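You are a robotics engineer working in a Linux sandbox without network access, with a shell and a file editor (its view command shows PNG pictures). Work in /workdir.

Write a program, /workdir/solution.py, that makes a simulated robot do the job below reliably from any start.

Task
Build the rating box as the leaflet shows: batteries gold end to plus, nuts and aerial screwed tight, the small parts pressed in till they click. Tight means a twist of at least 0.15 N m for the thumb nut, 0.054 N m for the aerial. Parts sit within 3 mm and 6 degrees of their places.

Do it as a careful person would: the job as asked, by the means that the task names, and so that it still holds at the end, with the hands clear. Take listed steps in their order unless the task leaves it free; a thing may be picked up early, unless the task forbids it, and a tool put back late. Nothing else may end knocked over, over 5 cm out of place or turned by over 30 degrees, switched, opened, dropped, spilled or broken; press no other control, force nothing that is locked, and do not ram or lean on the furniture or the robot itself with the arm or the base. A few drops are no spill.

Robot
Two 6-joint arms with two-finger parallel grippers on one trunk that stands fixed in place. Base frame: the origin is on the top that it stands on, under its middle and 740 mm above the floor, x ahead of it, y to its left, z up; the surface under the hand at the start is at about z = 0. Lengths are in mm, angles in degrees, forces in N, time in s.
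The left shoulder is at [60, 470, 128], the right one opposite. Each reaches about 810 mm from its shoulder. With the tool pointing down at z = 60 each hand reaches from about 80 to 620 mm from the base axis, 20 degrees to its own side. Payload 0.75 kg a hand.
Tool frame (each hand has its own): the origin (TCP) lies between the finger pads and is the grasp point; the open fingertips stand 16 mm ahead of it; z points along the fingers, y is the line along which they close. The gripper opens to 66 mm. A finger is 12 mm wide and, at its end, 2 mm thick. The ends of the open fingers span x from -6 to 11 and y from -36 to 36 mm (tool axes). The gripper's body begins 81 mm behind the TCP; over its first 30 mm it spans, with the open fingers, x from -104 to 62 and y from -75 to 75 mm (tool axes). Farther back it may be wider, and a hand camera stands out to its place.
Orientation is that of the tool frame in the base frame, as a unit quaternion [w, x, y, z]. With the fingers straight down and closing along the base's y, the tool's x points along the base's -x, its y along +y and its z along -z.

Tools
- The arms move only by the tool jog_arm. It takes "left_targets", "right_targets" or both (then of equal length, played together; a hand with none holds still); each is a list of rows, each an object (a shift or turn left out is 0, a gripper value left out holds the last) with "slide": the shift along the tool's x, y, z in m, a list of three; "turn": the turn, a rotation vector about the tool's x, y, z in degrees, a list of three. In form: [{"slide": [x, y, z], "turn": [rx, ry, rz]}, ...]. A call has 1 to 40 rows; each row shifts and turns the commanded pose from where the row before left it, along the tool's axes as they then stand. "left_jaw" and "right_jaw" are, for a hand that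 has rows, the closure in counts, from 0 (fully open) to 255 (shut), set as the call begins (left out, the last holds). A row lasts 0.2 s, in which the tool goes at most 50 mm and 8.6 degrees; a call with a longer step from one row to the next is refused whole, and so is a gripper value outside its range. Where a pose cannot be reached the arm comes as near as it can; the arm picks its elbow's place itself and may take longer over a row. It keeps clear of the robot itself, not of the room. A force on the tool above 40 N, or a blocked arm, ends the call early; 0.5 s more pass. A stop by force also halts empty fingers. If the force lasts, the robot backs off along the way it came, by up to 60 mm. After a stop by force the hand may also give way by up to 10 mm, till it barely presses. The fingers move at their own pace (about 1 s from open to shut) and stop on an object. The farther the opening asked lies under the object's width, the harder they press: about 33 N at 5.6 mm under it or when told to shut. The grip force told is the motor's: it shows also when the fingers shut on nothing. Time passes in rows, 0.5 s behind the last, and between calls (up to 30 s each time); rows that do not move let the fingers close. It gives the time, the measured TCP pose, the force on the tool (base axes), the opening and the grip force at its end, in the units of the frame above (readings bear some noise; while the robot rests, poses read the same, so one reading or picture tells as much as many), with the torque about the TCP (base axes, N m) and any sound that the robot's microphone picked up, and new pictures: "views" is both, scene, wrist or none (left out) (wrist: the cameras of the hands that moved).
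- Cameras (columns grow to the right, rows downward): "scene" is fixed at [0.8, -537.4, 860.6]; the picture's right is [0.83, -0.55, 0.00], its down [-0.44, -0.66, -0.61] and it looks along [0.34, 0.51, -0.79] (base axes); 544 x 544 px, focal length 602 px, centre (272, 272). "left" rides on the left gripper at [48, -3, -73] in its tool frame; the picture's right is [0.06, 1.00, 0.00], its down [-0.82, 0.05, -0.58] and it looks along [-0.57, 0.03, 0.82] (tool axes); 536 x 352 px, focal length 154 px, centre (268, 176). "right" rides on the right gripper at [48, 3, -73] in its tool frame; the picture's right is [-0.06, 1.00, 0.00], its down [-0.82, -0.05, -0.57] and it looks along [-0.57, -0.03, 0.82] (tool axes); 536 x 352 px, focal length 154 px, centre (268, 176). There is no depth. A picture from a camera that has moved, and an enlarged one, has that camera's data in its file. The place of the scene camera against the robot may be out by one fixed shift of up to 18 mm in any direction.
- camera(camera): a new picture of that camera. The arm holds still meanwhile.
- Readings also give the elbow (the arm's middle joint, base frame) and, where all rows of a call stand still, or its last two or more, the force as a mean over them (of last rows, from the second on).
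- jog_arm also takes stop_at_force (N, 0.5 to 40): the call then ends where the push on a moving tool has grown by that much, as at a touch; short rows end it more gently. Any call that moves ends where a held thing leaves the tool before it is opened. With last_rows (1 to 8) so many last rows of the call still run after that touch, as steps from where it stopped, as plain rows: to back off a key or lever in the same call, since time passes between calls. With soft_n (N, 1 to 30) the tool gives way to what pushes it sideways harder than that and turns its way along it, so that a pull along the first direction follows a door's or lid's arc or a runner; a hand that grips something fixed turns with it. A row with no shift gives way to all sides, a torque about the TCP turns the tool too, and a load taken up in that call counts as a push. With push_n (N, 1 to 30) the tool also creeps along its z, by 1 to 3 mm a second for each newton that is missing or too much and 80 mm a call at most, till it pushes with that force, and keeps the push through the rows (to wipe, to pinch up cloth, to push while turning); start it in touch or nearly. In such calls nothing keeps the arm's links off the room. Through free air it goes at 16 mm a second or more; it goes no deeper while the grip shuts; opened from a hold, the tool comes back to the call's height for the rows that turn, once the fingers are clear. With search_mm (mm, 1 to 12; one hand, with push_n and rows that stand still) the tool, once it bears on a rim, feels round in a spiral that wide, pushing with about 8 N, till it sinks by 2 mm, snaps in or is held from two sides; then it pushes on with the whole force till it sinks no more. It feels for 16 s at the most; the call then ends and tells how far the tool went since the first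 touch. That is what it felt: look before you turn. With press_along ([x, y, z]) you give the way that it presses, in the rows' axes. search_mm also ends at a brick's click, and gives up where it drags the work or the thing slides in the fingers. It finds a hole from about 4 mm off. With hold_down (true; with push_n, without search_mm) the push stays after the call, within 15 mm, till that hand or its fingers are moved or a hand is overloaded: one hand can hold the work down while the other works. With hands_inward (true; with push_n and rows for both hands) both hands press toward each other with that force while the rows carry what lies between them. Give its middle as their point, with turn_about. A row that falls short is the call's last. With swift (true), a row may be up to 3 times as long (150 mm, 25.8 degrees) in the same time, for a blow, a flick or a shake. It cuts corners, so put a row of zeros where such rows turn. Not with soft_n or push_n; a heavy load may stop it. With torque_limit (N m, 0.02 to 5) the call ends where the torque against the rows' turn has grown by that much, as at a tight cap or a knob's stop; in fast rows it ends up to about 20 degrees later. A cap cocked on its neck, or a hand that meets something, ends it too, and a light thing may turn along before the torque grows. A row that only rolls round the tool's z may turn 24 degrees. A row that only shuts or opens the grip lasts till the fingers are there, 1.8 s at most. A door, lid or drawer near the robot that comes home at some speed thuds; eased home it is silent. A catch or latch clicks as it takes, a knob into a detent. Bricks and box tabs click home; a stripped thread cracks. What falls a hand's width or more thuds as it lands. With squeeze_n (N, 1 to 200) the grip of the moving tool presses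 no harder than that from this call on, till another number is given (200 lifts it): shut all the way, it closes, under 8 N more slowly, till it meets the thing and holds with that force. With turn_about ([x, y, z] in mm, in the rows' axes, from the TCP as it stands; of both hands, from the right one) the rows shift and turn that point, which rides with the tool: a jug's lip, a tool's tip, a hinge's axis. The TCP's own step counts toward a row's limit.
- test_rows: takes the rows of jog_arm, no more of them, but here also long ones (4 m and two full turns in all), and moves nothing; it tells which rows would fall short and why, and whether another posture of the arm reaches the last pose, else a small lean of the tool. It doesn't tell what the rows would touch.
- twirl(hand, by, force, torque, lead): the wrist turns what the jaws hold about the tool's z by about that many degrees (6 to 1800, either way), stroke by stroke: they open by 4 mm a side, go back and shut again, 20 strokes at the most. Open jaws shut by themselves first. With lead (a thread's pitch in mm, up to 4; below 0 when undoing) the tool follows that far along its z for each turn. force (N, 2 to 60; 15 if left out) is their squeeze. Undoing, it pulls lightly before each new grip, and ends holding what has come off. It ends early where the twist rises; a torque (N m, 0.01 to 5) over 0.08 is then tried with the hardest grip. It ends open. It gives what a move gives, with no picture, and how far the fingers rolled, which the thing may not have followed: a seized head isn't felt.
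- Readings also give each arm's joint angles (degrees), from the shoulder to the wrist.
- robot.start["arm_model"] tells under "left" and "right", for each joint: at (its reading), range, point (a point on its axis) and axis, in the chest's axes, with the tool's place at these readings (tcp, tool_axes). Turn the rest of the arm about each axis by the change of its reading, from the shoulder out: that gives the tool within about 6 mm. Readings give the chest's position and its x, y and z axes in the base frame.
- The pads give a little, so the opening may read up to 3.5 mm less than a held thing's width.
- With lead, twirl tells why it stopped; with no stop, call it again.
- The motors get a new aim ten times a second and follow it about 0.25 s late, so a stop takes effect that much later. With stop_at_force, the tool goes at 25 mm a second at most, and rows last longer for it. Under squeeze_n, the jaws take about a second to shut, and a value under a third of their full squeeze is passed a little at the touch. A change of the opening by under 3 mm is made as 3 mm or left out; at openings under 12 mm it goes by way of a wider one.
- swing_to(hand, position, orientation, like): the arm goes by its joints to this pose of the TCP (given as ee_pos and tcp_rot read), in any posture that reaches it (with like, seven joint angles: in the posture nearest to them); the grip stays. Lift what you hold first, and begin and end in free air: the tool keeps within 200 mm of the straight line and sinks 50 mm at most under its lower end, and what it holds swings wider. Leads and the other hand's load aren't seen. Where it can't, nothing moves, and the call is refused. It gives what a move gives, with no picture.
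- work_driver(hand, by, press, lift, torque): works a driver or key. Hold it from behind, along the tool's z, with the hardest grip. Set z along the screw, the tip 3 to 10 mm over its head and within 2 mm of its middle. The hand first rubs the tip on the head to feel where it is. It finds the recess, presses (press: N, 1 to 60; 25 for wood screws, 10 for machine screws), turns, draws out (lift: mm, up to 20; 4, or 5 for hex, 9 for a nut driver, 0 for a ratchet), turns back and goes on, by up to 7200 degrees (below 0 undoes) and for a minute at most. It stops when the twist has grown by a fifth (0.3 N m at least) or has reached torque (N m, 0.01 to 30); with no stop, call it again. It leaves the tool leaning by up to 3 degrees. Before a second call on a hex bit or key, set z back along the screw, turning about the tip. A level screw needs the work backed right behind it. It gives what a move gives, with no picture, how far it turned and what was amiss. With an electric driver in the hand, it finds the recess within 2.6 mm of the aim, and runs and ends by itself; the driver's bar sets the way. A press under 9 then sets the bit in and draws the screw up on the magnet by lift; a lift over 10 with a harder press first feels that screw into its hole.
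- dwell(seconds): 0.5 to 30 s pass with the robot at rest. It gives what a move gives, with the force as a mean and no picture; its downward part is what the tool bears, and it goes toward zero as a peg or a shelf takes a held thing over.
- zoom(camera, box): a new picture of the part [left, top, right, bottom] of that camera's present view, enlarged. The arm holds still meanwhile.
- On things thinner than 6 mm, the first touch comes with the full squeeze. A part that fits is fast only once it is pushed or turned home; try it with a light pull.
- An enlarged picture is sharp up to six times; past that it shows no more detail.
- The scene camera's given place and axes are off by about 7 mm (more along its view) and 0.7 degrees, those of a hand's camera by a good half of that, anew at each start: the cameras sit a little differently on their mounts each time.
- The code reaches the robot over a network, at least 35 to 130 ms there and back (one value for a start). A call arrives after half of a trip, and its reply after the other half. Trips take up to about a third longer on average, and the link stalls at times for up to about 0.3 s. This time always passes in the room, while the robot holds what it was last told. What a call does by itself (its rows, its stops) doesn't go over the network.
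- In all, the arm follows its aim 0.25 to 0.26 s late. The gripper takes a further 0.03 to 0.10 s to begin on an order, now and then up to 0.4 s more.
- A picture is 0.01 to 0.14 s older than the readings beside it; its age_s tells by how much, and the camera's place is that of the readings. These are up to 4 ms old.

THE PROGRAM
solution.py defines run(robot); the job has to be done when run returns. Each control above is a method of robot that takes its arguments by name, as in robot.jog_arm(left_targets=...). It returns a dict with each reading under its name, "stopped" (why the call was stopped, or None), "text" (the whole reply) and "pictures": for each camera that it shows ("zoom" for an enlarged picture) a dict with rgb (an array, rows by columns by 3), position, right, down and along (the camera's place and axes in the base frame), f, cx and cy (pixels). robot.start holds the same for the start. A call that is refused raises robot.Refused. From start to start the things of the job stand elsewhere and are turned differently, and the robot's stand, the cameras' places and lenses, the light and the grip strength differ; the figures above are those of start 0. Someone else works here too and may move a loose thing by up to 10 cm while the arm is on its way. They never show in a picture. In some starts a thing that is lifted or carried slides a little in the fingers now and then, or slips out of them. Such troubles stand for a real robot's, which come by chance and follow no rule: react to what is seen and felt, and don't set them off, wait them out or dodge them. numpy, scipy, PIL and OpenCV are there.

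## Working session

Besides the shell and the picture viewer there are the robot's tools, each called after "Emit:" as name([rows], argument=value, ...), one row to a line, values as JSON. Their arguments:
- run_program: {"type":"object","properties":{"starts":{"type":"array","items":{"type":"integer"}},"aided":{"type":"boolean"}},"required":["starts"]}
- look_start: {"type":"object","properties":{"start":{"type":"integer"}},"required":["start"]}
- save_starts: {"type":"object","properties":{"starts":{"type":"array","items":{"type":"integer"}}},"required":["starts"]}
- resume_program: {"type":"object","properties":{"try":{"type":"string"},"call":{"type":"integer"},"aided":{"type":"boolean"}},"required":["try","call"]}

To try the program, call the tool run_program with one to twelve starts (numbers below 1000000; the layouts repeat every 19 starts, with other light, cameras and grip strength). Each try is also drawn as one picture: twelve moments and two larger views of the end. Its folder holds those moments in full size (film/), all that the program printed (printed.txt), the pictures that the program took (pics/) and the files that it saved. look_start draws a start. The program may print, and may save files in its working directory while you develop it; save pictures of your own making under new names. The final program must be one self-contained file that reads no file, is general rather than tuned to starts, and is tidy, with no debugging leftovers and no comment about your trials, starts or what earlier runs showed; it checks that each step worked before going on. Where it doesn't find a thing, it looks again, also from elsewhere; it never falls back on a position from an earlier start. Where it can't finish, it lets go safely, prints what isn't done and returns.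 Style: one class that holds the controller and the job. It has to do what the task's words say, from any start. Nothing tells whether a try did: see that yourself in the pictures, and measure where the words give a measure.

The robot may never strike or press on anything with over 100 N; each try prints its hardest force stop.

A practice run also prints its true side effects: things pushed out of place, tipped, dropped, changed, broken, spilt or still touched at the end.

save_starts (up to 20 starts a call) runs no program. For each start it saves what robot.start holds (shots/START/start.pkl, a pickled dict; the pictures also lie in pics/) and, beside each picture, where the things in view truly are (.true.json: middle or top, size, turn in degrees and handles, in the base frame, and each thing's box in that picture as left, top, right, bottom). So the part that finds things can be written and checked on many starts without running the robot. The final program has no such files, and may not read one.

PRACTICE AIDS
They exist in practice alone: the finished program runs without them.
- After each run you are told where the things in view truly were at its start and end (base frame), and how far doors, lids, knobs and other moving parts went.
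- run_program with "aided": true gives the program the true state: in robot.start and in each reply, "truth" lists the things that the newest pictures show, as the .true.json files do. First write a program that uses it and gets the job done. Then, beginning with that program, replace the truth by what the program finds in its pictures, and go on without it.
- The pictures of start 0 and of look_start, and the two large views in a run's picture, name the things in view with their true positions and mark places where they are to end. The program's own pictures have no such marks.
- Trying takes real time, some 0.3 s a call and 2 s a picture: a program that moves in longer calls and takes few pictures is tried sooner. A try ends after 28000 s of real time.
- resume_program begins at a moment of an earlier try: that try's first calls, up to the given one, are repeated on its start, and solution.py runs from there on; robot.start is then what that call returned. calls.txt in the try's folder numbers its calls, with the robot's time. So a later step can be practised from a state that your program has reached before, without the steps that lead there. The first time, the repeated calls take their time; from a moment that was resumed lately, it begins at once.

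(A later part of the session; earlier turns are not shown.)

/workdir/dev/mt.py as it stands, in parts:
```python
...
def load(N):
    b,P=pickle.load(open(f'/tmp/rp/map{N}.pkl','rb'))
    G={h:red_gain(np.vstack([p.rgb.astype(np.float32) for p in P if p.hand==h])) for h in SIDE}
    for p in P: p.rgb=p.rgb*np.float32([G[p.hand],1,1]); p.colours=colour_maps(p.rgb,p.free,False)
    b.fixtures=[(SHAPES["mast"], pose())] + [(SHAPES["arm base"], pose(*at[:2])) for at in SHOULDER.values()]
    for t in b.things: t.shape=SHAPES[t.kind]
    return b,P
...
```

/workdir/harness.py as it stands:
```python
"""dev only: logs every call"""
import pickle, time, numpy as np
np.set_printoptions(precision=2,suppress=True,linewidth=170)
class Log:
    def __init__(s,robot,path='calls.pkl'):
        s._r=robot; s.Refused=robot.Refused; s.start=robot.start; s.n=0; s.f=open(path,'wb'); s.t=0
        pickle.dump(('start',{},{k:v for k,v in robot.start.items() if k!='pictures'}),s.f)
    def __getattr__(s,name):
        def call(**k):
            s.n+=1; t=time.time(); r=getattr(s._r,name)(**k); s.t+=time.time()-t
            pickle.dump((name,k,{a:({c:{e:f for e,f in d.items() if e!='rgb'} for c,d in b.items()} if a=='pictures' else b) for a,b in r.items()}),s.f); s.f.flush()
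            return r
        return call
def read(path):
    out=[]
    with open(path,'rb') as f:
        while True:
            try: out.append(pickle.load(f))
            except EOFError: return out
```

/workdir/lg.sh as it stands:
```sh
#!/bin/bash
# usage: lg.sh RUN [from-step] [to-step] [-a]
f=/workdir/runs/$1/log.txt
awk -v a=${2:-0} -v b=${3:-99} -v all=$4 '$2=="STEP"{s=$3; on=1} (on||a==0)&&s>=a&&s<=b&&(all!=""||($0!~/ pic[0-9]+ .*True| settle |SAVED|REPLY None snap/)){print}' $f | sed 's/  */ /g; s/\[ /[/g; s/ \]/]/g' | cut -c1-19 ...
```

```bash
cd /workdir && cat src/h_handle.py
```

```text
    # ------------------------------------------------------------ taking and putting down

    def box_of(self, thing):
        return carry(self.where(thing), corners(*bounds(thing.shape)))

    def close_look(self, hand, thing, margin):
        """Measures a thing on the table from near by, unless other things hide it from there."""
        before = self.snapshot()
        for shift, turn in ((2.5, 2), (10, 10)):
            self.loosen(thing, on_table(thing.kind, shift, turn) * np.array([1, 1, 0, 0, 0, 1]))
            picture = self.look_at(hand, self.box_of(thing), margin + shift)
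            if self.track(picture, thing, 0.2):
                return
        self.restore(before)
        if self.track(picture, thing, 0.2 if thing.kind in LARGE else 0.6) == 0:
            self.lose(thing)
            raise RuntimeError(f"the {thing.kind} is not where it was")

    def sink_to(self, hand, tool):
        """Goes down to a pose's height, making up for what friction holds back."""
        self.send(hand, self.aims_along(hand, self.line_to(hand, tool)), pace=6)
        for _ in range(3):
            short = (self.where(hand) - tool)[2, 3]
            if short < 0.8 or self.arms[hand].force[2] > 5:
                break
            aim = shifted(tool_at(hand, self.arms[hand].aim), z=-short)
            self.send(hand, [joints_at(hand, aim, self.arms[hand].aim)], pace=3)

    def clasp(self, hand, thing, within=3.0):
        """Shuts the fingers on a thing that lies between them. Gives whether they met it at its width."""
        arm, held = self.arms[hand], inverse(self.where(hand)) @ self.where(thing)
        span = span_of(thing.kind, inverse(held))
        self.set_jaws(hand, 0, rest=3)
        if arm.opening < 3 or abs(arm.opening - np.ptp(span) + 1.4) > within:
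            self.set_jaws(hand, max(np.ptp(span), arm.opening) + JAW_SLACK, rest=2)
            return False
        self.put(thing, hand, shifted(held, y=-span.mean()), (1.2, 0.3, 1.0, 1, 1, 1.5))
        arm.load = thing
        return True

    def pick(self, thing, move):
        """Takes a thing from the table."""
        hand = move.hand
        if thing.parent is not None:
            self.put(thing, None, move.start, (1, 1, 1, 2, 2, 2))
        thing.pose = thing.lay = move.start
        thing.attempts.append((hand, (move.start @ move.grip)[:3, :3]))
        self.park(OTHER[hand])
        self.travel(hand, shifted(move.start @ move.grip, z=STANDOFF), opening=FULL_OPENING)
        self.close_look(hand, thing, 22)
        tip = carry(self.where(thing) @ move.grip, (0, 0, FINGERTIP))[2]
        above = min(self.box_of(thing)[:, 2].max() - tip + 6, 28)
        self.settle(hand, shifted(self.where(thing) @ move.grip, z=above), 2.0)
        self.close_look(hand, thing, 8)
        tool = self.where(thing) @ move.grip
        self.settle(hand, shifted(tool, z=above), 0.6, opening=width_of(thing.kind, move.grip) + JAW_SLACK)
        self.sink_to(hand, tool)
        if not self.clasp(hand, thing):
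            thing.decoys.append(middle_of(thing.shape, thing.pose))
            self.lose(thing)
            raise RuntimeError(f"the fingers missed the {thing.kind}")
        self.rise(hand, STANDOFF, pace=15)

    def tool_for(self, thing, goal):
        """The tool's pose that brings the held thing to a goal."""
        return goal @ inverse(thing.pose)

    def check_grip(self, picture, thing):
        """Measures how a thing sits in the fingers: much as before, unless it fits far better as having turned or slid."""
        before = self.snapshot()
        options = [(0.0, before)]
        for handicap, deviations in ((0.0, (0.7, 0.1, 0.7, 0.3, 0.7, 0.3)), (0.15, (0.7, 0.1, 0.7, 0.5, 12, 0.5)), (0.4, (4, 0.3, 4, 1, 8, 1))):
            if cheapest(options)[0] < 2 * handicap - 1.1:
                break
            self.loosen(thing, deviations, (0, 0, HOLDS[thing.kind][0]))
            if thing.kind == "lens" and thing.pose[2, 2] < 0:  # the outline of its dome does not tell how it leans
                self.pin(slice(thing.slot.start + 3, thing.slot.stop))
            options.append((handicap - (self.track(picture, thing, 0.1) or 0), self.snapshot()))
            self.restore(before)
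        self.restore(cheapest(options)[1])

    def let_go(self, hand, thing, parent, placed, deviations):
        """Opens the fingers and comes to rest above the thing."""
        above = shifted(self.where(hand), z=30)
        self.relax(hand, 5 * (parent is not None and thing.kind in CLICKING))  # a light pull would undo the click
        self.arms[hand].load = None
        self.put(thing, parent, placed, deviations)
        self.set_jaws(hand, self.arms[hand].opening + JAW_SLACK / 2 + 3, rest=2)
        self.anchor(hand)
        self.rise(hand, 30, pace=10)
        if norm((self.where(hand) - above)[:2, 3]) > 6:
            self.settle(hand, above, 3)

    def set_down(self, hand, thing, goal):
        """Puts the held thing on the table."""
        self.travel(hand, shifted(self.tool_for(thing, goal), z=STANDOFF))
        self.check_grip(self.look_at(hand, self.box_of(thing)), thing)
        self.settle(hand, shifted(self.tool_for(thing, goal), z=10), 2)
        self.press(hand, 4, 10)
        self.let_go(hand, thing, None, shifted(goal, *(self.where(thing) - goal)[:2, 3]), on_table(thing.kind, 3, 3))
        self.rise(hand, bounds(thing.shape)[1][2])

    def receive(self, taker, thing, grip):
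        """Closes in on a thing that the other hand holds out. Pictures tell where it is sideways, and a touch how far off."""
        def close_in(back, doubt):
            self.loosen(thing, (doubt, doubt, 0, 0, 0, 0))
            if not self.track(self.look_at(taker, self.box_of(thing), 4 + 3 * doubt, 5), thing, 0.2):
                raise RuntimeError(f"the {taker} camera does not show the {thing.kind}")
            self.settle(taker, self.where(thing) @ grip @ pose(z=-back), 0.8 + back / 20)

        close_in(35, 10)
        close_in(20, 2)
        self.set_jaws(taker, 0, rest=3)
        self.send(taker, [], rest=14, push_n=4)
        tip = carry(inverse(self.where(thing)) @ self.where(taker), (3, 0, FINGERTIP))
        thing.pose = thing.pose @ pose(z=tip[2] - bounds(thing.shape)[1][2])
        self.arms[taker].lead = np.zeros(6)
        self.anchor(taker)
        self.glide(taker, self.line_to(taker, self.where(taker) @ pose(z=-15)), pace=8)
        self.set_jaws(taker, FULL_OPENING, rest=3)
        close_in(4, 2)
        close_in(0, 1)
        if not self.clasp(taker, thing, 1.5):
            raise RuntimeError(f"the {taker} hand missed the {thing.kind}")

    def hand_over(self, giver, thing):
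        """Passes a thing that is held by its foot to the other hand, which takes it by its head."""
        taker = OTHER[giver]
        grips = [pose(rz=heading(inverse(thing.pose)) + turn) @ upright_grip(thing.kind) for turn in (90, -90)]
        placed, grip = self.meeting(giver, inverse(thing.pose), grips)
        for hand, tool in ((giver, self.tool_for(thing, placed)), (taker, placed @ grip @ pose(z=-70))):
            self.travel(hand, pointing_down(270, SIDE[hand] * 200, 260))
            self.travel(hand, tool, opening=FULL_OPENING if hand == taker else None)
        self.check_grip(self.look_at(giver, self.box_of(thing)), thing)
        before = self.snapshot()
        thing.cover = finger_blocks(self.arms[giver].opening, thing.pose)
        try:
            overlap = max(block.high[2] for block in thing.cover) - carry(grip, (0, 0, FINGERTIP))[2]
            if overlap > 9 + 1.2 * (width_of(thing.kind, grip) - 16):
                raise RuntimeError(f"the {thing.kind} sits too deep in the fingers")
            self.receive(taker, thing, shifted(grip, z=np.clip(overlap - 4, 0, 2.5)))
        except RuntimeError:
            thing.cover = []
            self.restore(before)
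            self.set_jaws(taker, FULL_OPENING, rest=3)
            self.back_away(taker)
            if self.holder(thing):
                self.put_aside(thing)
            raise
        thing.cover, held = [], thing.pose
        self.restore(before)
        self.put(thing, taker, held, (1.5, 0.3, 2.5, 0, 0, 0))
        self.arms[giver].load = None
        self.set_jaws(giver, FULL_OPENING, rest=3)
        self.back_away(giver)
        self.travel(taker, pointing_down(240, SIDE[taker] * 300, 260))
        self.check_grip(self.look_at(taker, self.box_of(thing), zoom=4), thing)

    def put_aside(self, thing):
        """Puts a held thing on free table."""
        hand, room = self.holder(thing), self.room()
        best = cheapest(self.placing(thing, hand, inverse(thing.pose), stop, room) for stop in self.stopovers(thing, self.where(thing), room))
        if math.isinf(best[0]):
            raise RuntimeError(f"there is no room to put the {thing.kind} down")
        self.set_down(hand, thing, best[1])

    def back_away(self, hand):
        self.glide(hand, self.line_to(hand, self.where(hand) @ pose(z=-60)), pace=15)
        self.park(hand)

    # ------------------------------------------------------------ fitting

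    def offset(self, thing, base, seat):
        """How far a thing is from its seat, along the base axes, and how far it leans."""
        placed, goal = self.where(thing), self.where(base) @ seat
        axis = 2 if thing.kind in ROUND else slice(3)
        return (placed - goal)[:3, 3], math.degrees(np.abs(placed - goal)[:3, axis].max())

    def measure_base(self, picture, base):
        """Measures the box, which may have shifted on the table."""
        root = self.root(base)
        for shift, turn in ((0.4, 0.1), (8, 3)):
            self.loosen(root, (shift, shift, 0, 0, 0, turn))
            if self.track(picture, base, 0.05) != 0:
                return
        root.last_pose, self.box_adrift = self.where(root), True
        raise RuntimeError(f"the {base.kind} is not where it was")

    def rehearse(self, thing, move):
        """Measures the chassis from the pose in which the hand will hide it with this thing."""
        hand, chassis = move.hand, self.chassis
        tool = shifted(move.goal @ move.grip, z=ENTRIES[thing.kind][0] + 3.5)
        on_chassis = inverse(self.where(chassis)) @ tool
        self.park(OTHER[hand])
        self.travel(hand, shifted(tool, z=STANDOFF), opening=FULL_OPENING)
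        for within in (None, 3, 2):
            if within:
                self.settle(hand, self.where(chassis) @ on_chassis, within)
            self.measure_base(self.look_at(hand, carry(self.where(hand), [(60, 0, 50), (-150, 0, 50)]), 36, 2), chassis)
        self.rehearsal = hand, self.arms[hand].q, inverse(self.where(hand)) @ self.where(chassis)
        self.rise(hand, STANDOFF)

    def recall(self):
        """Puts the estimate of the chassis where the rehearsal saw it."""
        (hand, q, seen), self.rehearsal = self.rehearsal, None
        arm = self.arms[hand]
        now, arm.q = arm.q, q
        self.chassis.pose = self.where(hand) @ seen
        arm.q = now

    def sight(self, hand, thing, base, seat):
        """Measures the held thing, and what it goes onto, in one picture."""
        around = carry(self.where(base) @ seat, corners((-20, -20, 0), (20, 20, 0)))
        ahead = carry(self.where(hand), [(70, 0, 40), (3, 0, 12), (-20, 0, 16)])
        picture = self.look_at(hand, np.vstack([ahead, around]), 3, 2.0)
        self.check_grip(picture, thing)
        if thing is not self.hood:
            self.measure_base(picture, base)

    def hover(self, hand, thing, base, seat, within, aside=(0, 0)):
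        """Brings the held thing to just above its seat."""
        tool = shifted(self.tool_for(thing, self.where(base) @ seat), *aside, ENTRIES[thing.kind][0] + 3.5)
        self.settle(hand, tool, within, bounds(thing.shape)[1][0])

    def gauge(self, hand, thing, base, seat):
        """Sees the offset and lean of a thing while it is pressed and the arm flexes; the estimate stays as it is."""
        before, felt = self.snapshot(), self.offset(thing, base, seat)[0]
        self.loosen(self.root(base), (1, 1, 3, 0.3, 0.3, 0.2))
        self.sight(hand, thing, base, seat)
        seen, lean = self.offset(thing, base, seat)
        self.restore(before)
        return np.append(seen[:2], max(seen[2], felt[2])), lean  # either height errs on the low side

    def push_in(self, hand, thing, base, seat, search):
        """Sets the held thing down on its place and pushes it in. Gives whether it is in, and how far off it first touched."""
        rim, rest = ENTRIES[thing.kind]
        low = min((rim + rest) / 2, rim - 2.5, rest + 5)
        surely_low = SURELY_IN.get(thing.kind, low)

        def measure(limit):
            miss, lean = (np.zeros(3), 0) if self.clicked else self.gauge(hand, thing, base, seat)
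            return miss, -3 < miss[2] < limit and norm(miss[:2]) < 4 and lean < 9

        self.press(hand, 5, 11)
        first, entered = measure(surely_low)
        caught = entered
        if not entered and norm(first[:2]) < search + 1:
            caught = "it sank" in (self.press(hand, 8, rows=2, search_mm=search)["stopped"] or "")
            miss, entered = measure(low if caught else surely_low)
            caught |= thing.kind in ROUND and norm(miss[:2]) < 2
        if thing.kind in CLICKING and (entered or caught):
            for force in (10, 15, 20):
                if not self.clicked:
                    self.press(hand, force)
            entered = measure(surely_low)[1]
        return entered, first

    def insert(self, hand, thing, base, seat):
        """Sets the held thing into its place, with a new look and aim after each miss. Gives whether it went in."""
        self.travel(hand, shifted(self.tool_for(thing, self.where(base) @ seat), z=STANDOFF))
        self.sight(hand, thing, base, seat)
        self.hover(hand, thing, base, seat, 2.5)
        if self.rehearsal:
            self.recall()
        aside, self.clicked = np.zeros(2), False
        for search in (5, 6, 8) if thing is self.hood else (2.5, 2.5, 3, 3, 4):
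            self.sight(hand, thing, base, seat)
            self.hover(hand, thing, base, seat, 0.6, aside)
            before = self.offset(thing, base, seat)[0]
            entered, miss = self.push_in(hand, thing, base, seat, search)
            if entered:
                return True
            aside = 0.7 * np.clip(before - miss, -1.5, 1.5)[:2]
            self.relax(hand)
            self.rise(hand, max(ENTRIES[thing.kind][0] + 6 - self.offset(thing, base, seat)[0][2], 6), pace=6)
        self.rise(hand, STANDOFF)
        return False

    def inspect(self, hand, thing, base, seat):
        """Measures a thing that was let go in its place, if need be from farther off. Gives its offset and lean."""
        for last in (False, False, True):
            if last:
                self.rise(hand, 15 + bounds(thing.shape)[1][2] / 2)
                self.glide(hand, self.line_to(hand, self.where(hand) @ pose(x=15)), pace=10)
            picture = self.look_at(hand, self.box_of(thing), 25, 2.5)
            if thing is self.hood:
                self.loosen(self.chassis, (3, 3, 0, 0, 0, 0.5))
            else:
                self.measure_base(picture, base)
            if self.track(picture, thing, 0.1):
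                return self.offset(thing, base, seat)
            self.loosen(thing, (2.5, 2.5, 2.5, 7, 7, 3))
        self.lose(thing, fell=True)
        raise RuntimeError(f"the {thing.kind} did not stay in its place")

    def thumb(self, hand, thing, force):
        """Presses on the highest part of a thing with the shut fingertips."""
        placed = self.where(thing)
        ends = [(0, 0, -14), (0, 0, 14)] if thing.kind == "battery" else [(0, 0, bounds(thing.shape)[1][2])]
        point = max(carry(placed, ends), key=lambda each: each[2]) + (0, 0, 7 * (thing.kind == "battery"))
        tool = self.where(hand)
        tool = shifted(tool, *point - carry(tool, (3.5, 0, FINGERTIP)))
        self.set_jaws(hand, 0, rest=2)
        self.settle(hand, shifted(tool, z=6), 1.0)
        for each in (8, force):
            self.press(hand, each)
        self.relax(hand)
        self.rise(hand, 20, pace=10)
        self.set_jaws(hand, 3 * JAW_SLACK, rest=2)

    def secure(self, hand, thing, base, seat):
        """Sees to it that a thing which was let go in its place sits right."""
        for force in (20, 30, None):
            miss, lean = self.inspect(hand, thing, base, seat)
            sits = norm(miss[:2]) < 2.5 and miss[2] < 3 and lean < (8 if self.clicked else 4.5)
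            if sits and (self.clicked or thing.kind not in CLICKING or not force):
                self.put(thing, base, seat, (0.2, 0.2, 0.2, 0.1, 0.1, 0.05))
                thing.fitted = True
                if thing is self.hood:
                    thing.shape = SHAPES["closed box"]
                return
            if norm(miss[:2]) > 4 or thing.kind not in CLICKING or not force:
                break
            self.thumb(hand, thing, force)
            self.put(thing, base, seat, JUST_SET)
        self.put(thing, None, self.where(thing), (1, 1, 1, 2, 2, 2))
        raise RuntimeError(f"the {thing.kind} does not sit right")

    def roll_range(self, hand):
        """How far the wrist can roll back and forth from where it is, with the hand clear of everything."""
        tool, room, points = self.where(hand), self.room(), gripper_points(30)
        ends = []
        for turns in np.outer((-1, 1), np.arange(20, 111, 10)):
            clouds = np.array([carry(tool @ pose(rz=turn), points[points[:, 2] < -60]) for turn in turns])
            free = (clearance(room, clouds, 10) >= 8) & (np.abs(self.arms[hand].q[5] - SIDE[hand] * turns) < 155)
            ends.append(turns[max(np.append(free, False).argmin() - 1, 0)])
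        return ends

    def run_down(self, hand, thing, opening, by):
        """Turns a thing on its thread, stroke by stroke, till it resists. Gives how far it was turned."""
        arm, (twist, pitch, step) = self.arms[hand], THREADS[thing.kind]
        start, end = self.roll_range(hand)[::int(np.sign(by))]
        middle, turned, at = arm.q[5], 0, 0
        while abs(turned) < abs(by):
            stopped = self.roll(hand, end - at, step, 0, torque_limit=0.05 + twist / 3 if by > 0 else 1.0)
            stroke = SIDE[hand] * (middle - arm.q[5]) - at
            turned, at = turned + stroke, at + stroke
            if stopped or arm.opening < opening - 14:
                break
            self.send(hand, [joints_at(hand, tool_at(hand, arm.aim) @ pose(z=pitch * stroke / 360), arm.aim)], opening=opening)
            self.roll(hand, start - at, 22, opening)
            at = start
        self.set_jaws(hand, opening, rest=3)
        self.roll(hand, -at, 22, opening)
        return turned

    def tighten(self, hand, thing, opening):
        """Turns a thing on in small steps while the wrist feels the twist. Gives the highest twist that it held."""
        def felt_after_step(jaws):
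            self.roll(hand, 2.5, 2.5, jaws)
            return self.arms[hand].torque[2]

        self.roll(hand, -20, 22, opening)
        friction = np.mean([felt_after_step(opening) for _ in range(4)])
        felt, twist = [felt_after_step(0), felt_after_step(0)], 0
        while len(felt) < 10 and twist < THREADS[thing.kind][0] + 0.06:
            felt.append(felt_after_step(0))
            twist = max(twist, np.mean(felt[-3:]) - friction)
        self.set_jaws(hand, opening, rest=3)
        return twist

    def screw(self, hand, thing, base, seat, height):
        """Turns a thing that stands on its thread till it is down and tight, centring the fingers anew for each bout."""
        enough, pitch, _ = THREADS[thing.kind]
        grip = pose(rz=heading(inverse(self.where(base) @ seat) @ self.where(hand)) + 180) @ upright_grip(thing.kind)
        opening = width_of(thing.kind, grip) + 8
        resisted, stuck = False, 0
        self.arms[hand].load = None
        self.put(thing, base, shifted(seat, z=height), (0.3, 0.3, 1, 0.5, 0.5, 0))
        for bout in range(12):
            twist, turned, before = 0, 0, height
            self.relax(hand)
            if resisted and height < 2:
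                twist, resisted = self.tighten(hand, thing, opening), False
            else:
                by = -500 if stuck == 2 else 1300
                turned = self.run_down(hand, thing, opening, by)
                resisted = 0 <= turned < by
            self.put(thing, base, shifted(seat, z=max(height - pitch * turned / 360, 0)), (0.3, 0.3, 1, 0.5, 0.5, 0))
            self.loosen(self.root(base), (1.5, 1.5, 0, 0, 0, 0.5))
            self.anchor(hand)
            self.glide(hand, self.line_to(hand, shifted(self.where(thing) @ grip, z=16)), pace=6)
            height = max(self.inspect(hand, thing, base, seat)[0][2], 0)
            if twist > enough + (0.045 if bout < 5 else 0.025) and height < 2:
                thing.fitted = True
                self.rise(hand, bounds(thing.shape)[1][2], pace=10)
                return
            stuck = (stuck + 1) % 3 if height > max(before - 0.7, 2) else 0
            self.settle(hand, self.where(thing) @ grip, 0.6)
        raise RuntimeError(f"the {thing.kind} does not get tight")

    def come_back(self, hand, thing, base, seat, grip):
        """Returns to a thing that was left in its place before it was made fast, and finishes with it."""
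        self.put(thing, base, shifted(seat, z=2), (0.4, 0.4, 3, 0.5, 0.5, 0.1))
        self.park(OTHER[hand])
        self.travel(hand, shifted(self.where(thing) @ grip, z=70), opening=width_of(thing.kind, grip) + 9)
        for above in (50, 25):
            self.settle(hand, shifted(self.where(thing) @ grip, z=above), 1.5)
            height = max(self.inspect(hand, thing, base, seat)[0][2], 0)
        if thing.kind in THREADS:
            self.settle(hand, self.where(thing) @ grip, 0.6)
            self.screw(hand, thing, base, seat, height)
        else:
            self.secure(hand, thing, base, seat)
```

View /workdir/v/a.png

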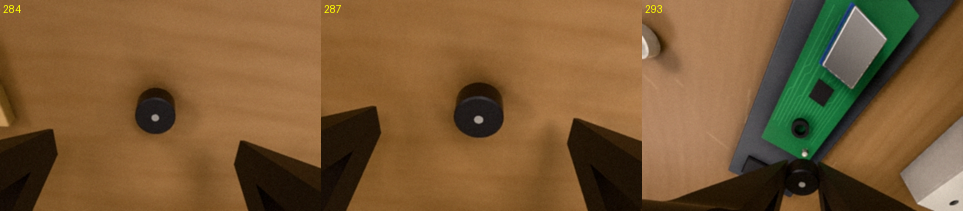

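```bash
cd /workdir && cat src/i_job.py && cat src/f_survey.py
```

```text
    # ------------------------------------------------------------ the job

    def advance(self, thing, base, seat):
        """Makes the next move that brings a thing nearer to its seat."""
        if self.box_adrift:
            self.find(self.chassis)
        if thing.pose is None:
            self.find(thing)
        move = self.plan(thing, self.where(base) @ seat)
        hand = move.hand
        target = inverse(self.where(base)) @ move.goal if move.final else None
        if not self.holder(thing):
            miss, lean = self.offset(thing, base, seat)
            there = norm(miss[:2]) < 7 and lean < 10 if thing.kind in THREADS else thing is self.hood and norm(miss) < 3 and lean < 3
            if move.final and (there or thing.parent is base):
                self.come_back(hand, thing, base, target, move.grip)
                return
            on_chassis = (np.abs(inverse(self.where(self.chassis)) @ self.where(thing))[:2, 3] < (200, 60)).all()
            self.rehearsal = None
            if move.final and thing.kind in ("board", "hood") and not on_chassis:
                self.rehearse(thing, move)
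            self.pick(thing, move)
            if on_chassis and thing is self.hood:
                self.put_aside(thing)
                return
        if move.goal is None:
            self.hand_over(hand, thing)
        elif not move.final:
            self.set_down(hand, thing, move.goal)
            del thing.attempts[-1:]
        elif not self.insert(hand, thing, base, target):
            self.put_aside(thing)
            self.lose(thing)
            raise RuntimeError(f"the {thing.kind} would not go in")
        elif thing.kind in THREADS:
            self.screw(hand, thing, base, target, ENTRIES[thing.kind][1])
        else:
            self.let_go(hand, thing, base, target, (0.4, 0.4, 1, 0.3, 0.3, 0.1) if thing is self.hood else JUST_SET)
            self.secure(hand, thing, base, target)

    def back_off(self, hand):
        """Lifts a hand clear of whatever it may be touching."""
        self.anchor(hand)
        if self.where(hand)[2, 3] < 130:
            self.send(hand, self.aims_along(hand, self.line_to(hand, shifted(self.where(hand), z=40))), pace=15)
            self.anchor(hand)

    def install(self, kind, base, seat):
        """Does one step of the leaflet, starting over from the present state after each setback."""
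        spare = [thing for thing in self.things if thing.kind == kind and not thing.fitted]
        goal = (self.where(base) @ seat)[:3, 3]
        thing = min(spare, key=lambda each: math.inf if each.pose is None else norm(self.where(each)[:3, 3] - goal))
        troubled = []
        for _ in range(14):
            try:
                while troubled:
                    self.back_off(troubled.pop())
                self.advance(thing, base, seat)
            except (RuntimeError, self.robot.Refused) as setback:
                print(f"{kind}: {setback}")
                troubled = list(SIDE)
            if thing.fitted:
                return
        raise RuntimeError(f"the {kind} could not be fitted")

    def leave(self, hand):
        """Puts down what the hand holds, on free table or else right below it, and takes the hand out of the way."""
        thing = self.arms[hand].load
        try:
            self.back_off(hand)
            if thing is not None:
                self.put_aside(thing)
        except (RuntimeError, self.robot.Refused):
            if self.arms[hand].load is not None:
                self.anchor(hand)
                for _ in range(4):
                    self.press(hand, 4, 25)
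                self.let_go(hand, thing, None, self.where(thing), (3, 3, 3, 5, 5, 5))
        self.park(hand)

    def run(self):
        try:
            for hand in SIDE:
                self.calibrate(hand)
            self.survey()
            for kind, base, seat in STEPS:
                self.install(kind, getattr(self, base), seat)
        except (RuntimeError, self.robot.Refused) as failure:
            print(f"Giving up: {failure}")
        for hand in SIDE:
            try:
                self.leave(hand)
            except (RuntimeError, self.robot.Refused) as failure:
                print(f"The {hand} hand is not parked: {failure}")
        missing = [thing.kind for thing in self.things[1:] if not thing.fitted]
        print(f"Not fitted: {', '.join(missing)}." if missing else "The rating box is built.")


def run(robot):
    RatingBox(robot).run()

    # ------------------------------------------------------------ looking round

    def shoot(self, hand, box=None):
        reply = self.robot.zoom(camera=hand, box=box) if box else self.robot.camera(camera=hand)
        return self.develop(hand, next(iter(reply["pictures"].values())))

    def look_at(self, hand, points, margin=8.0, zoom=3.0):
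        """An enlarged picture that holds these points with so many mm round them."""
        arm = self.arms[hand]
        whole = SimpleNamespace(camera=self.where(arm.camera), focus=arm.focus, centre=arm.size / 2)
        pixels = np.clip(project(whole, np.vstack([points + shift for shift in corners((-margin,) * 3, (margin,) * 3)])), 0, arm.size)
        size = arm.size * np.clip((np.ptp(pixels, axis=0) / arm.size).max(), 1 / zoom, 1)
        corner = np.clip((pixels.min(0) + pixels.max(0) - size) / 2, 0, arm.size - size)
        return self.shoot(hand, np.rint([*corner, *(corner + size)]).astype(int).tolist())

    def calibrate(self, hand):
        """Measures where the hand's camera sits, over a plain part of the table."""
        arm = self.arms[hand]
        for x, y, yaw in ((200, 400, 0), (300, 420, -60), (280, 280, 50)):
            self.travel(hand, pointing_down(x, SIDE[hand] * y, 260, SIDE[hand] * yaw))
            pictures = []
            for opening in (10, FULL_OPENING):
                self.set_jaws(hand, opening, rest=3)
                pictures.append((self.shoot(hand, FINGER_BOX), arm.opening))
            arm.camera.pose = arm.given_mount
            if self.measure_mount(pictures):
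                arm.red_gain = red_gain(pictures[1][0].rgb[:150, 130:-130])
                return
        raise RuntimeError(f"the {hand} camera does not show the fingers clearly")

    def overview(self, hand, x, y, yaw, pitch):
        """Takes a picture from high up and measures the large things in it."""
        self.travel(hand, pointing_down(x, SIDE[hand] * y, 270, SIDE[hand] * yaw, pitch))
        picture = self.shoot(hand, OVERVIEW_BOX)
        if self.box_adrift:
            before = self.snapshot()
            self.loosen(self.chassis, (45, 45, 0, 0, 0, 10))
            if self.track(picture, self.hood if self.hood.fitted else self.chassis, 0.7):
                self.box_adrift = False
            else:
                self.restore(before)
            return picture
        for thing in (self.chassis, self.hood):
            if thing.pose is None:
                found = self.spot(picture, thing, laid_out(thing.kind), self.open_table(picture))
                if found and found[0][0] > 0.76:
                    self.put(thing, None, found[0][1], on_table(thing.kind, 30, 5))
            if thing.pose is not None and not self.holder(thing):
                self.track(picture, thing)
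        return picture

    def recalled(self, pictures):
        """Goes through earlier pictures, with the estimate put back to the posture in which each was taken."""
        for picture in pictures:
            arm = self.arms[picture.hand]
            now, arm.q = arm.q, picture.q
            self.rattle(picture.hand, 0)
            picture.camera = self.where(arm.camera)
            yield picture
            arm.q = now
            self.rattle(picture.hand, 0)

    def sightings(self, pictures, wanted, astray, tries):
        """Where the pictures, taken together, show the wanted things: (score, kind, pose), the best first."""
        seen = []
        for picture in self.recalled(pictures):
            picture.levels = self.levels(picture)[:None if astray else 1]
            for kind, thing in {thing.kind: thing for thing in wanted}.items():
                for level, (height, allowed) in enumerate(picture.levels):
                    rests = any_rest(kind) if astray else laid_out(kind)
                    rests = [shifted(resting(kind, rest), z=height) for rest in rests] if level else rests
                    seen += [SimpleNamespace(kind=kind, score=score, pose=placed, centre=middle_of(thing.shape, placed), level=level, picture=picture)
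                             for score, placed in self.spot(picture, thing, rests, allowed, tries)]
        ranked = []
        for one in seen:
            alike = [other for other in seen if other.kind == one.kind and norm(other.centre - one.centre) < 24
                     and norm(other.pose[2] - one.pose[2]) < 0.1]
            scores = []
            for picture in pictures:
                allowed = picture.levels[one.level][1]
                rows, columns, inside = pixel_at(allowed, project(picture, one.centre + corners((-12, -12, 0), (12, 12, 0))))
                near = [other.score for other in alike if other.picture is picture]
                if near or (inside & allowed[rows, columns]).all():
                    scores.append(max(near, default=0.55))
            doubts = sum(norm(one.centre - decoy) < 20 for thing in wanted for decoy in thing.decoys)
            ranked.append((0.5 * one.score + 0.5 * np.mean(scores) - 0.05 * doubts, one.kind, one.pose))
        return sorted(ranked, key=lambda each: -each[0])

    def taken(self, thing, placed, astray):
        """Whether another thing is in this place already."""
        centre = middle_of(thing.shape, placed)[None]
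        return any(distance_to(other.shape, carry(inverse(self.where(other)), centre))[0] < (16 if not astray else 3 if other.kind in LARGE else 6)
                   for other in self.known() if other is not thing)

    def sort_out(self, pictures, wanted, astray=False):
        """Gives each wanted thing the free place at which the pictures show it best."""
        for score, kind, placed in self.sightings(pictures, wanted, astray, 1):
            thing = next((each for each in wanted if each.kind == kind and each.pose is None), None)
            if thing is not None and score > 0.7 and not self.taken(thing, placed, astray):
                self.put(thing, None, placed, LYING_FLAT if astray else on_table(kind, 8, 5))
        for picture in self.recalled(pictures):
            for thing in wanted:
                if thing.pose is not None:
                    self.track(picture, thing, 0.7)

    def map_table(self, pictures):
        """Notes where the table is not plain, and finds the leaflet by the part of it that it covers."""
        points = grid_points()
        plain, bare, paper = np.zeros((3, *GRID_SIZE), bool)
        for picture in self.recalled(pictures):
            allowed = self.open_table(picture)
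            rough = cv2.morphologyEx(np.log(picture.rgb.mean(2) + 10), cv2.MORPH_GRADIENT, np.ones((5, 5))) > 0.14
            rows, columns, inside = pixel_at(allowed, project(picture, points))
            wood, pale = (inside & (allowed & (picture.colours[COLOURS.index(name)] > 0.3))[rows, columns] for name in ("wood", "pale"))
            plain |= widened((~wood | rough[rows, columns]).astype(np.uint8), 6) == 0
            bare |= wood & ~pale
            paper |= pale
        self.clutter = ~plain
        foot = leaflet_foot(np.where(bare, -1.0, paper))
        if foot is not None:
            self.fixtures.append((SHAPES["leaflet"], foot @ pose(ry=-LEAFLET_LEAN)))

    def survey(self):
        """Finds all the things on the table."""
        pictures = []
        mapped = False
        for views in VIEWS:
            for hand in SIDE:
                pictures += [self.overview(hand, *view) for view in views]
                self.park(hand)
            if self.chassis.pose is None or self.hood.pose is None:
                continue
            if not mapped:
                self.map_table(pictures)
                mapped = True
            self.sort_out(pictures, [thing for thing in self.things if thing.pose is None])
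            if len(self.known()) == len(self.things):
                break
        if not mapped:
            raise RuntimeError("the chassis or the hood is nowhere to be seen")
        for thing in self.known():
            if thing.kind not in ON_HOLDERS:
                self.clutter &= widened(height_map([(thing.shape, thing.pose)]), 24 if thing is self.hood else 16) == 0

    def lose(self, thing, fell=False):
        """Forgets where a thing is, but for the pose at which to begin looking for it."""
        thing.last_pose, thing.fell = self.where(thing), fell
        for arm in self.arms.values():
            if arm.load is thing:
                arm.load = None
        thing.parent = thing.pose = None

    def close_views(self, thing):
        """Pictures of a thing's place from near by and from two sides."""
        centre, size = middle_of(thing.shape, thing.pose), np.ptp(bounds(thing.shape), axis=0).max()
        room, body = self.room(), self.body(FULL_OPENING)
        views = [(hand, pitch, pointing_down(*centre, yaw, pitch) @ pose(x=-12, z=-55 - size / 5))
                 for hand in SIDE for yaw in range(0, 360, 30) for pitch in PITCHES]
        pictures = []
        for wanted in (0, -32):
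            cost, hand, tool = cheapest((self.strain(hand, tool, room, body) + abs(pitch - wanted) / 4, hand, tool) for hand, pitch, tool in views)
            if math.isfinite(cost):
                self.park(OTHER[hand])
                self.travel(hand, tool, opening=FULL_OPENING)
                pictures.append(self.look_at(hand, np.array([centre, centre * (1, 1, 0)]), 15 + size / 2))
        return pictures

    def weigh(self, pictures, thing):
        """Measures a thing in these pictures. Gives how well they show it then."""
        if not any([self.track(picture, thing, 0.5) for picture in self.recalled(pictures)]) or self.taken(thing, thing.pose, True):
            return 0.0
        merits = []
        for picture in self.recalled(pictures):
            placed, effects = self.against_camera(picture, thing)
            fit = self.match(picture, thing, placed, effects @ self.covariance @ effects.T, 3, 0.3)
            merits.append(0.7 if fit is None else (fit.score + fit.share) / 2)
        return np.mean(merits)

    def examine(self, thing, falls=()):
        """Finds out how a thing lies: flat on the table, or else anyhow near one of these poses or on the box. Gives whether it is there."""
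        centre = middle_of(thing.shape, thing.pose)
        pictures = self.close_views(thing)
        thing.pose = None
        heights, flat, raised = self.room()[0], [], {}
        for score, _, placed in self.sightings(pictures, [thing], True, 8):
            middle = middle_of(thing.shape, placed)
            if norm((middle - centre)[:2]) < 45 and not self.taken(thing, placed, True):
                if heights[cells_of(middle)] > 0 and score > 0.6:
                    raised.setdefault(round(3 * placed[2, 2]), placed)
                elif score > 0.7:
                    flat.append(placed)
        before, options = self.snapshot(), [(-0.66, None)]
        for placed, deviations, handicap in ([(each, LYING_FLAT, 0) for each in flat[:1]]
                                             + [(each, LYING_ANYHOW, 0.05) for each in [*raised.values(), *falls]]):
            self.put(thing, None, placed, deviations)
            options.append((handicap - self.weigh(pictures, thing), self.snapshot()))
            self.restore(before)
        best = cheapest(options)[1]
        if best is None:
            thing.pose = None
            thing.decoys += [centre] * (not falls)
            return False
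        self.restore(best)
        return True

    def look_below(self, thing):
        """Looks for a thing right under where it fell from. Gives whether it is there."""
        middle = middle_of(thing.shape, thing.last_pose)
        lowest = resting(thing.kind, thing.last_pose)[2, 3]
        highest = min(thing.last_pose[2, 3], lowest + self.room()[3][cells_of(middle)] + 14)
        falls = [shifted(thing.last_pose, z=height - thing.last_pose[2, 3]) for height in np.arange(max(highest, lowest), lowest - 6, -12)]
        self.put(thing, None, falls[0], LYING_ANYHOW)
        return self.examine(thing, falls)

    def find(self, thing):
        """Looks for a thing all over the table and the box, first where it last was."""
        def distance(choice):
            hand, (x, y, yaw, pitch) = choice
            middle = carry(pointing_down(x, SIDE[hand] * y, 0, SIDE[hand] * yaw), (5 * pitch - 30, 0, 0))
            return norm(middle[:2] - thing.last_pose[:2, 3]) + abs(yaw)

        fell, thing.fell = thing.fell, False
        if fell and self.look_below(thing):
            return
        pictures = []
        for hand, view in sorted(((hand, view) for hand in SIDE for views in VIEWS for view in views), key=distance):
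            self.park(OTHER[hand])
            pictures.append(self.overview(hand, *view))
            if thing.kind in ("chassis", "hood"):
                if thing.pose is not None and not self.box_adrift:
                    return
            elif len(pictures) % 3 == 0:
                self.sort_out(pictures[-6:], [thing], True)
                if thing.pose is not None and self.examine(thing):
                    return
        thing.decoys = []
        raise RuntimeError(f"the {thing.kind} is nowhere to be seen")
```

```bash
cd /workdir && cat dev/ov.py | head -40; ls runs/058_start64/ | head -30; ls runs/058_start64/pics | sed -n '140,160p'; grep -n "" runs/058_start64/calls.txt | sed -n '325,350p' | cut -c1-250
```

```text
import sys,glob
from PIL import Image
# usage: ov.py run cols items...   item = number (overlay) | pN (raw picture) | path
run='/workdir/runs/'+sys.argv[1]; cols=int(sys.argv[2]); ims=[]
raw=sorted(f for f in glob.glob(run+'/pics/*.png') if '/000_' not in f and 'scene' not in f)
for a in sys.argv[3:]:
    if '-' in a and a.replace('-','').isdigit(): lo,hi=map(int,a.split('-')); ims+=[Image.open(f'{run}/ov/{k:03d}.jpg') for k in range(lo,hi+1) if glob.glob(f'{run}/ov/{k:03d}.jpg')]
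    elif a.isdigit(): ims.append(Image.open(f'{run}/ov/{int(a):03d}.jpg'))
    elif a[0]=='p' and a[1:].lstrip('-').isdigit(): ims.append(Image.open(raw[int(a[1:])]))
    else: ims.append(Image.open(run+'/'+a))
w,h=536,352; W=Image.new('RGB',(w*min(cols,len(ims)),h*((len(ims)+cols-1)//cols)))
for k,i in enumerate(ims):
    i=i.convert('RGB'); i.thumbnail((w,h)); W.paste(i,(w*(k%cols),h*(k//cols)))
W.save('/workdir/v/a.png')
calls.pkl
calls.txt
done0.pkl
done1.pkl
done2.pkl
done3.pkl
done4.pkl
done5.pkl
film
film.png
log.txt
ov
pics
printed.txt
setback101.pkl
setback163.pkl
setback213.pkl
setback261.pkl
setback332.pkl
setback52.pkl
solution.py
surveyed.pkl
267_zoom.png
269_zoom.json
269_zoom.png
275_zoom.json
275_zoom.png
281_zoom.json
281_zoom.png
282_scene.json
282_scene.png
284_zoom.json
284_zoom.png
287_zoom.json
287_zoom.png
293_zoom.json
293_zoom.png
302_zoom.json
302_zoom.png
305_zoom.json
305_zoom.png
306_scene.json
306_scene.png
325:325 781.2 s jog_arm
326:326 787.7 s jog_arm
327:327 787.8 s zoom
328:328 791.6 s jog_arm
329:329 795.4 s jog_arm
330:330 796.5 s jog_arm
331:331 797.6 s jog_arm
332:332 799.2 s jog_arm
333:333 800.8 s jog_arm
334:334 805.9 s jog_arm
335:335 806.0 s zoom
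336:336 809.2 s jog_arm
337:337 812.9 s jog_arm
338:338 813.0 s zoom
339:339 819.3 s camera
340:340 823.4 s jog_arm
341:341 827.3 s jog_arm
342:342 827.4 s zoom
343:343 831.1 s jog_arm
344:344 835.0 s jog_arm
345:345 835.1 s zoom
346:346 839.2 s jog_arm
347:347 843.0 s jog_arm
348:348 845.0 s jog_arm
349:349 846.1 s jog_arm
350:350 847.5 s jog_arm
```

```bash
cd /workdir && python dev/ov.py 058_start64 2 71-74 && ./lg.sh 058_start64 4 4 -a | sed -n '/^294/,/^299/p'; python - <<'E'
import pickle
c=pickle.load(open('/workdir/runs/058_start64/calls.pkl','rb'))
print(type(c), len(c))
E
sed -n 1,30p dev/calls.py
```

```text
294 REPLY None snap 
294 PUSH 15 off [0.2 0.4 0.2] lean 0.3 F [2.1 4. 14.6] open 16.6 click
298 LETGO z 22.9 rose [-0.1 -0.7 30.]
299 pic74 board False score 0.76 share 0.40 moved [0. -0. 0. -0. -0. 0.]
<class 'tuple'> 3
"""python dev/calls.py RUN from to [-t]"""
import sys,glob; sys.path[:0]=['/workdir']
from harness import *
C=read('/workdir/runs/'+sys.argv[1]+'/calls.pkl')
import re
off=0
try:
    off=int(open('/workdir/runs/'+sys.argv[1]+'/offset').read())
except Exception: pass
for i in range(int(sys.argv[2]),int(sys.argv[3])+1):
    n,k,r=C[i-off]
    h='left' if 'left_targets' in k or k.get('camera')=='left' or k.get('hand')=='left' else 'right'
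    rows=k.get(h+'_targets',[]); sl=np.sum([x.get('slide',[0,0,0]) for x in rows],0)*1000 if rows else ''
    print(i,n,h[0],len(rows),np.round(sl,1) if len(rows) else '',{a:(np.round(b,2).tolist() if not isinstance(b,str) else b) for a,b in k.items() if 'targets' not in a and a not in('box','camera','hand','press_along')},r.get('time_s'),r.get(h+'_ee_pos'),r.get(h+'_wrist_force'),r.get(h+'_opening'),r.get('heard') or '',r['stopped'] or '')
    if '-t' in sys.argv: print('   ',r['text'][:900])
```

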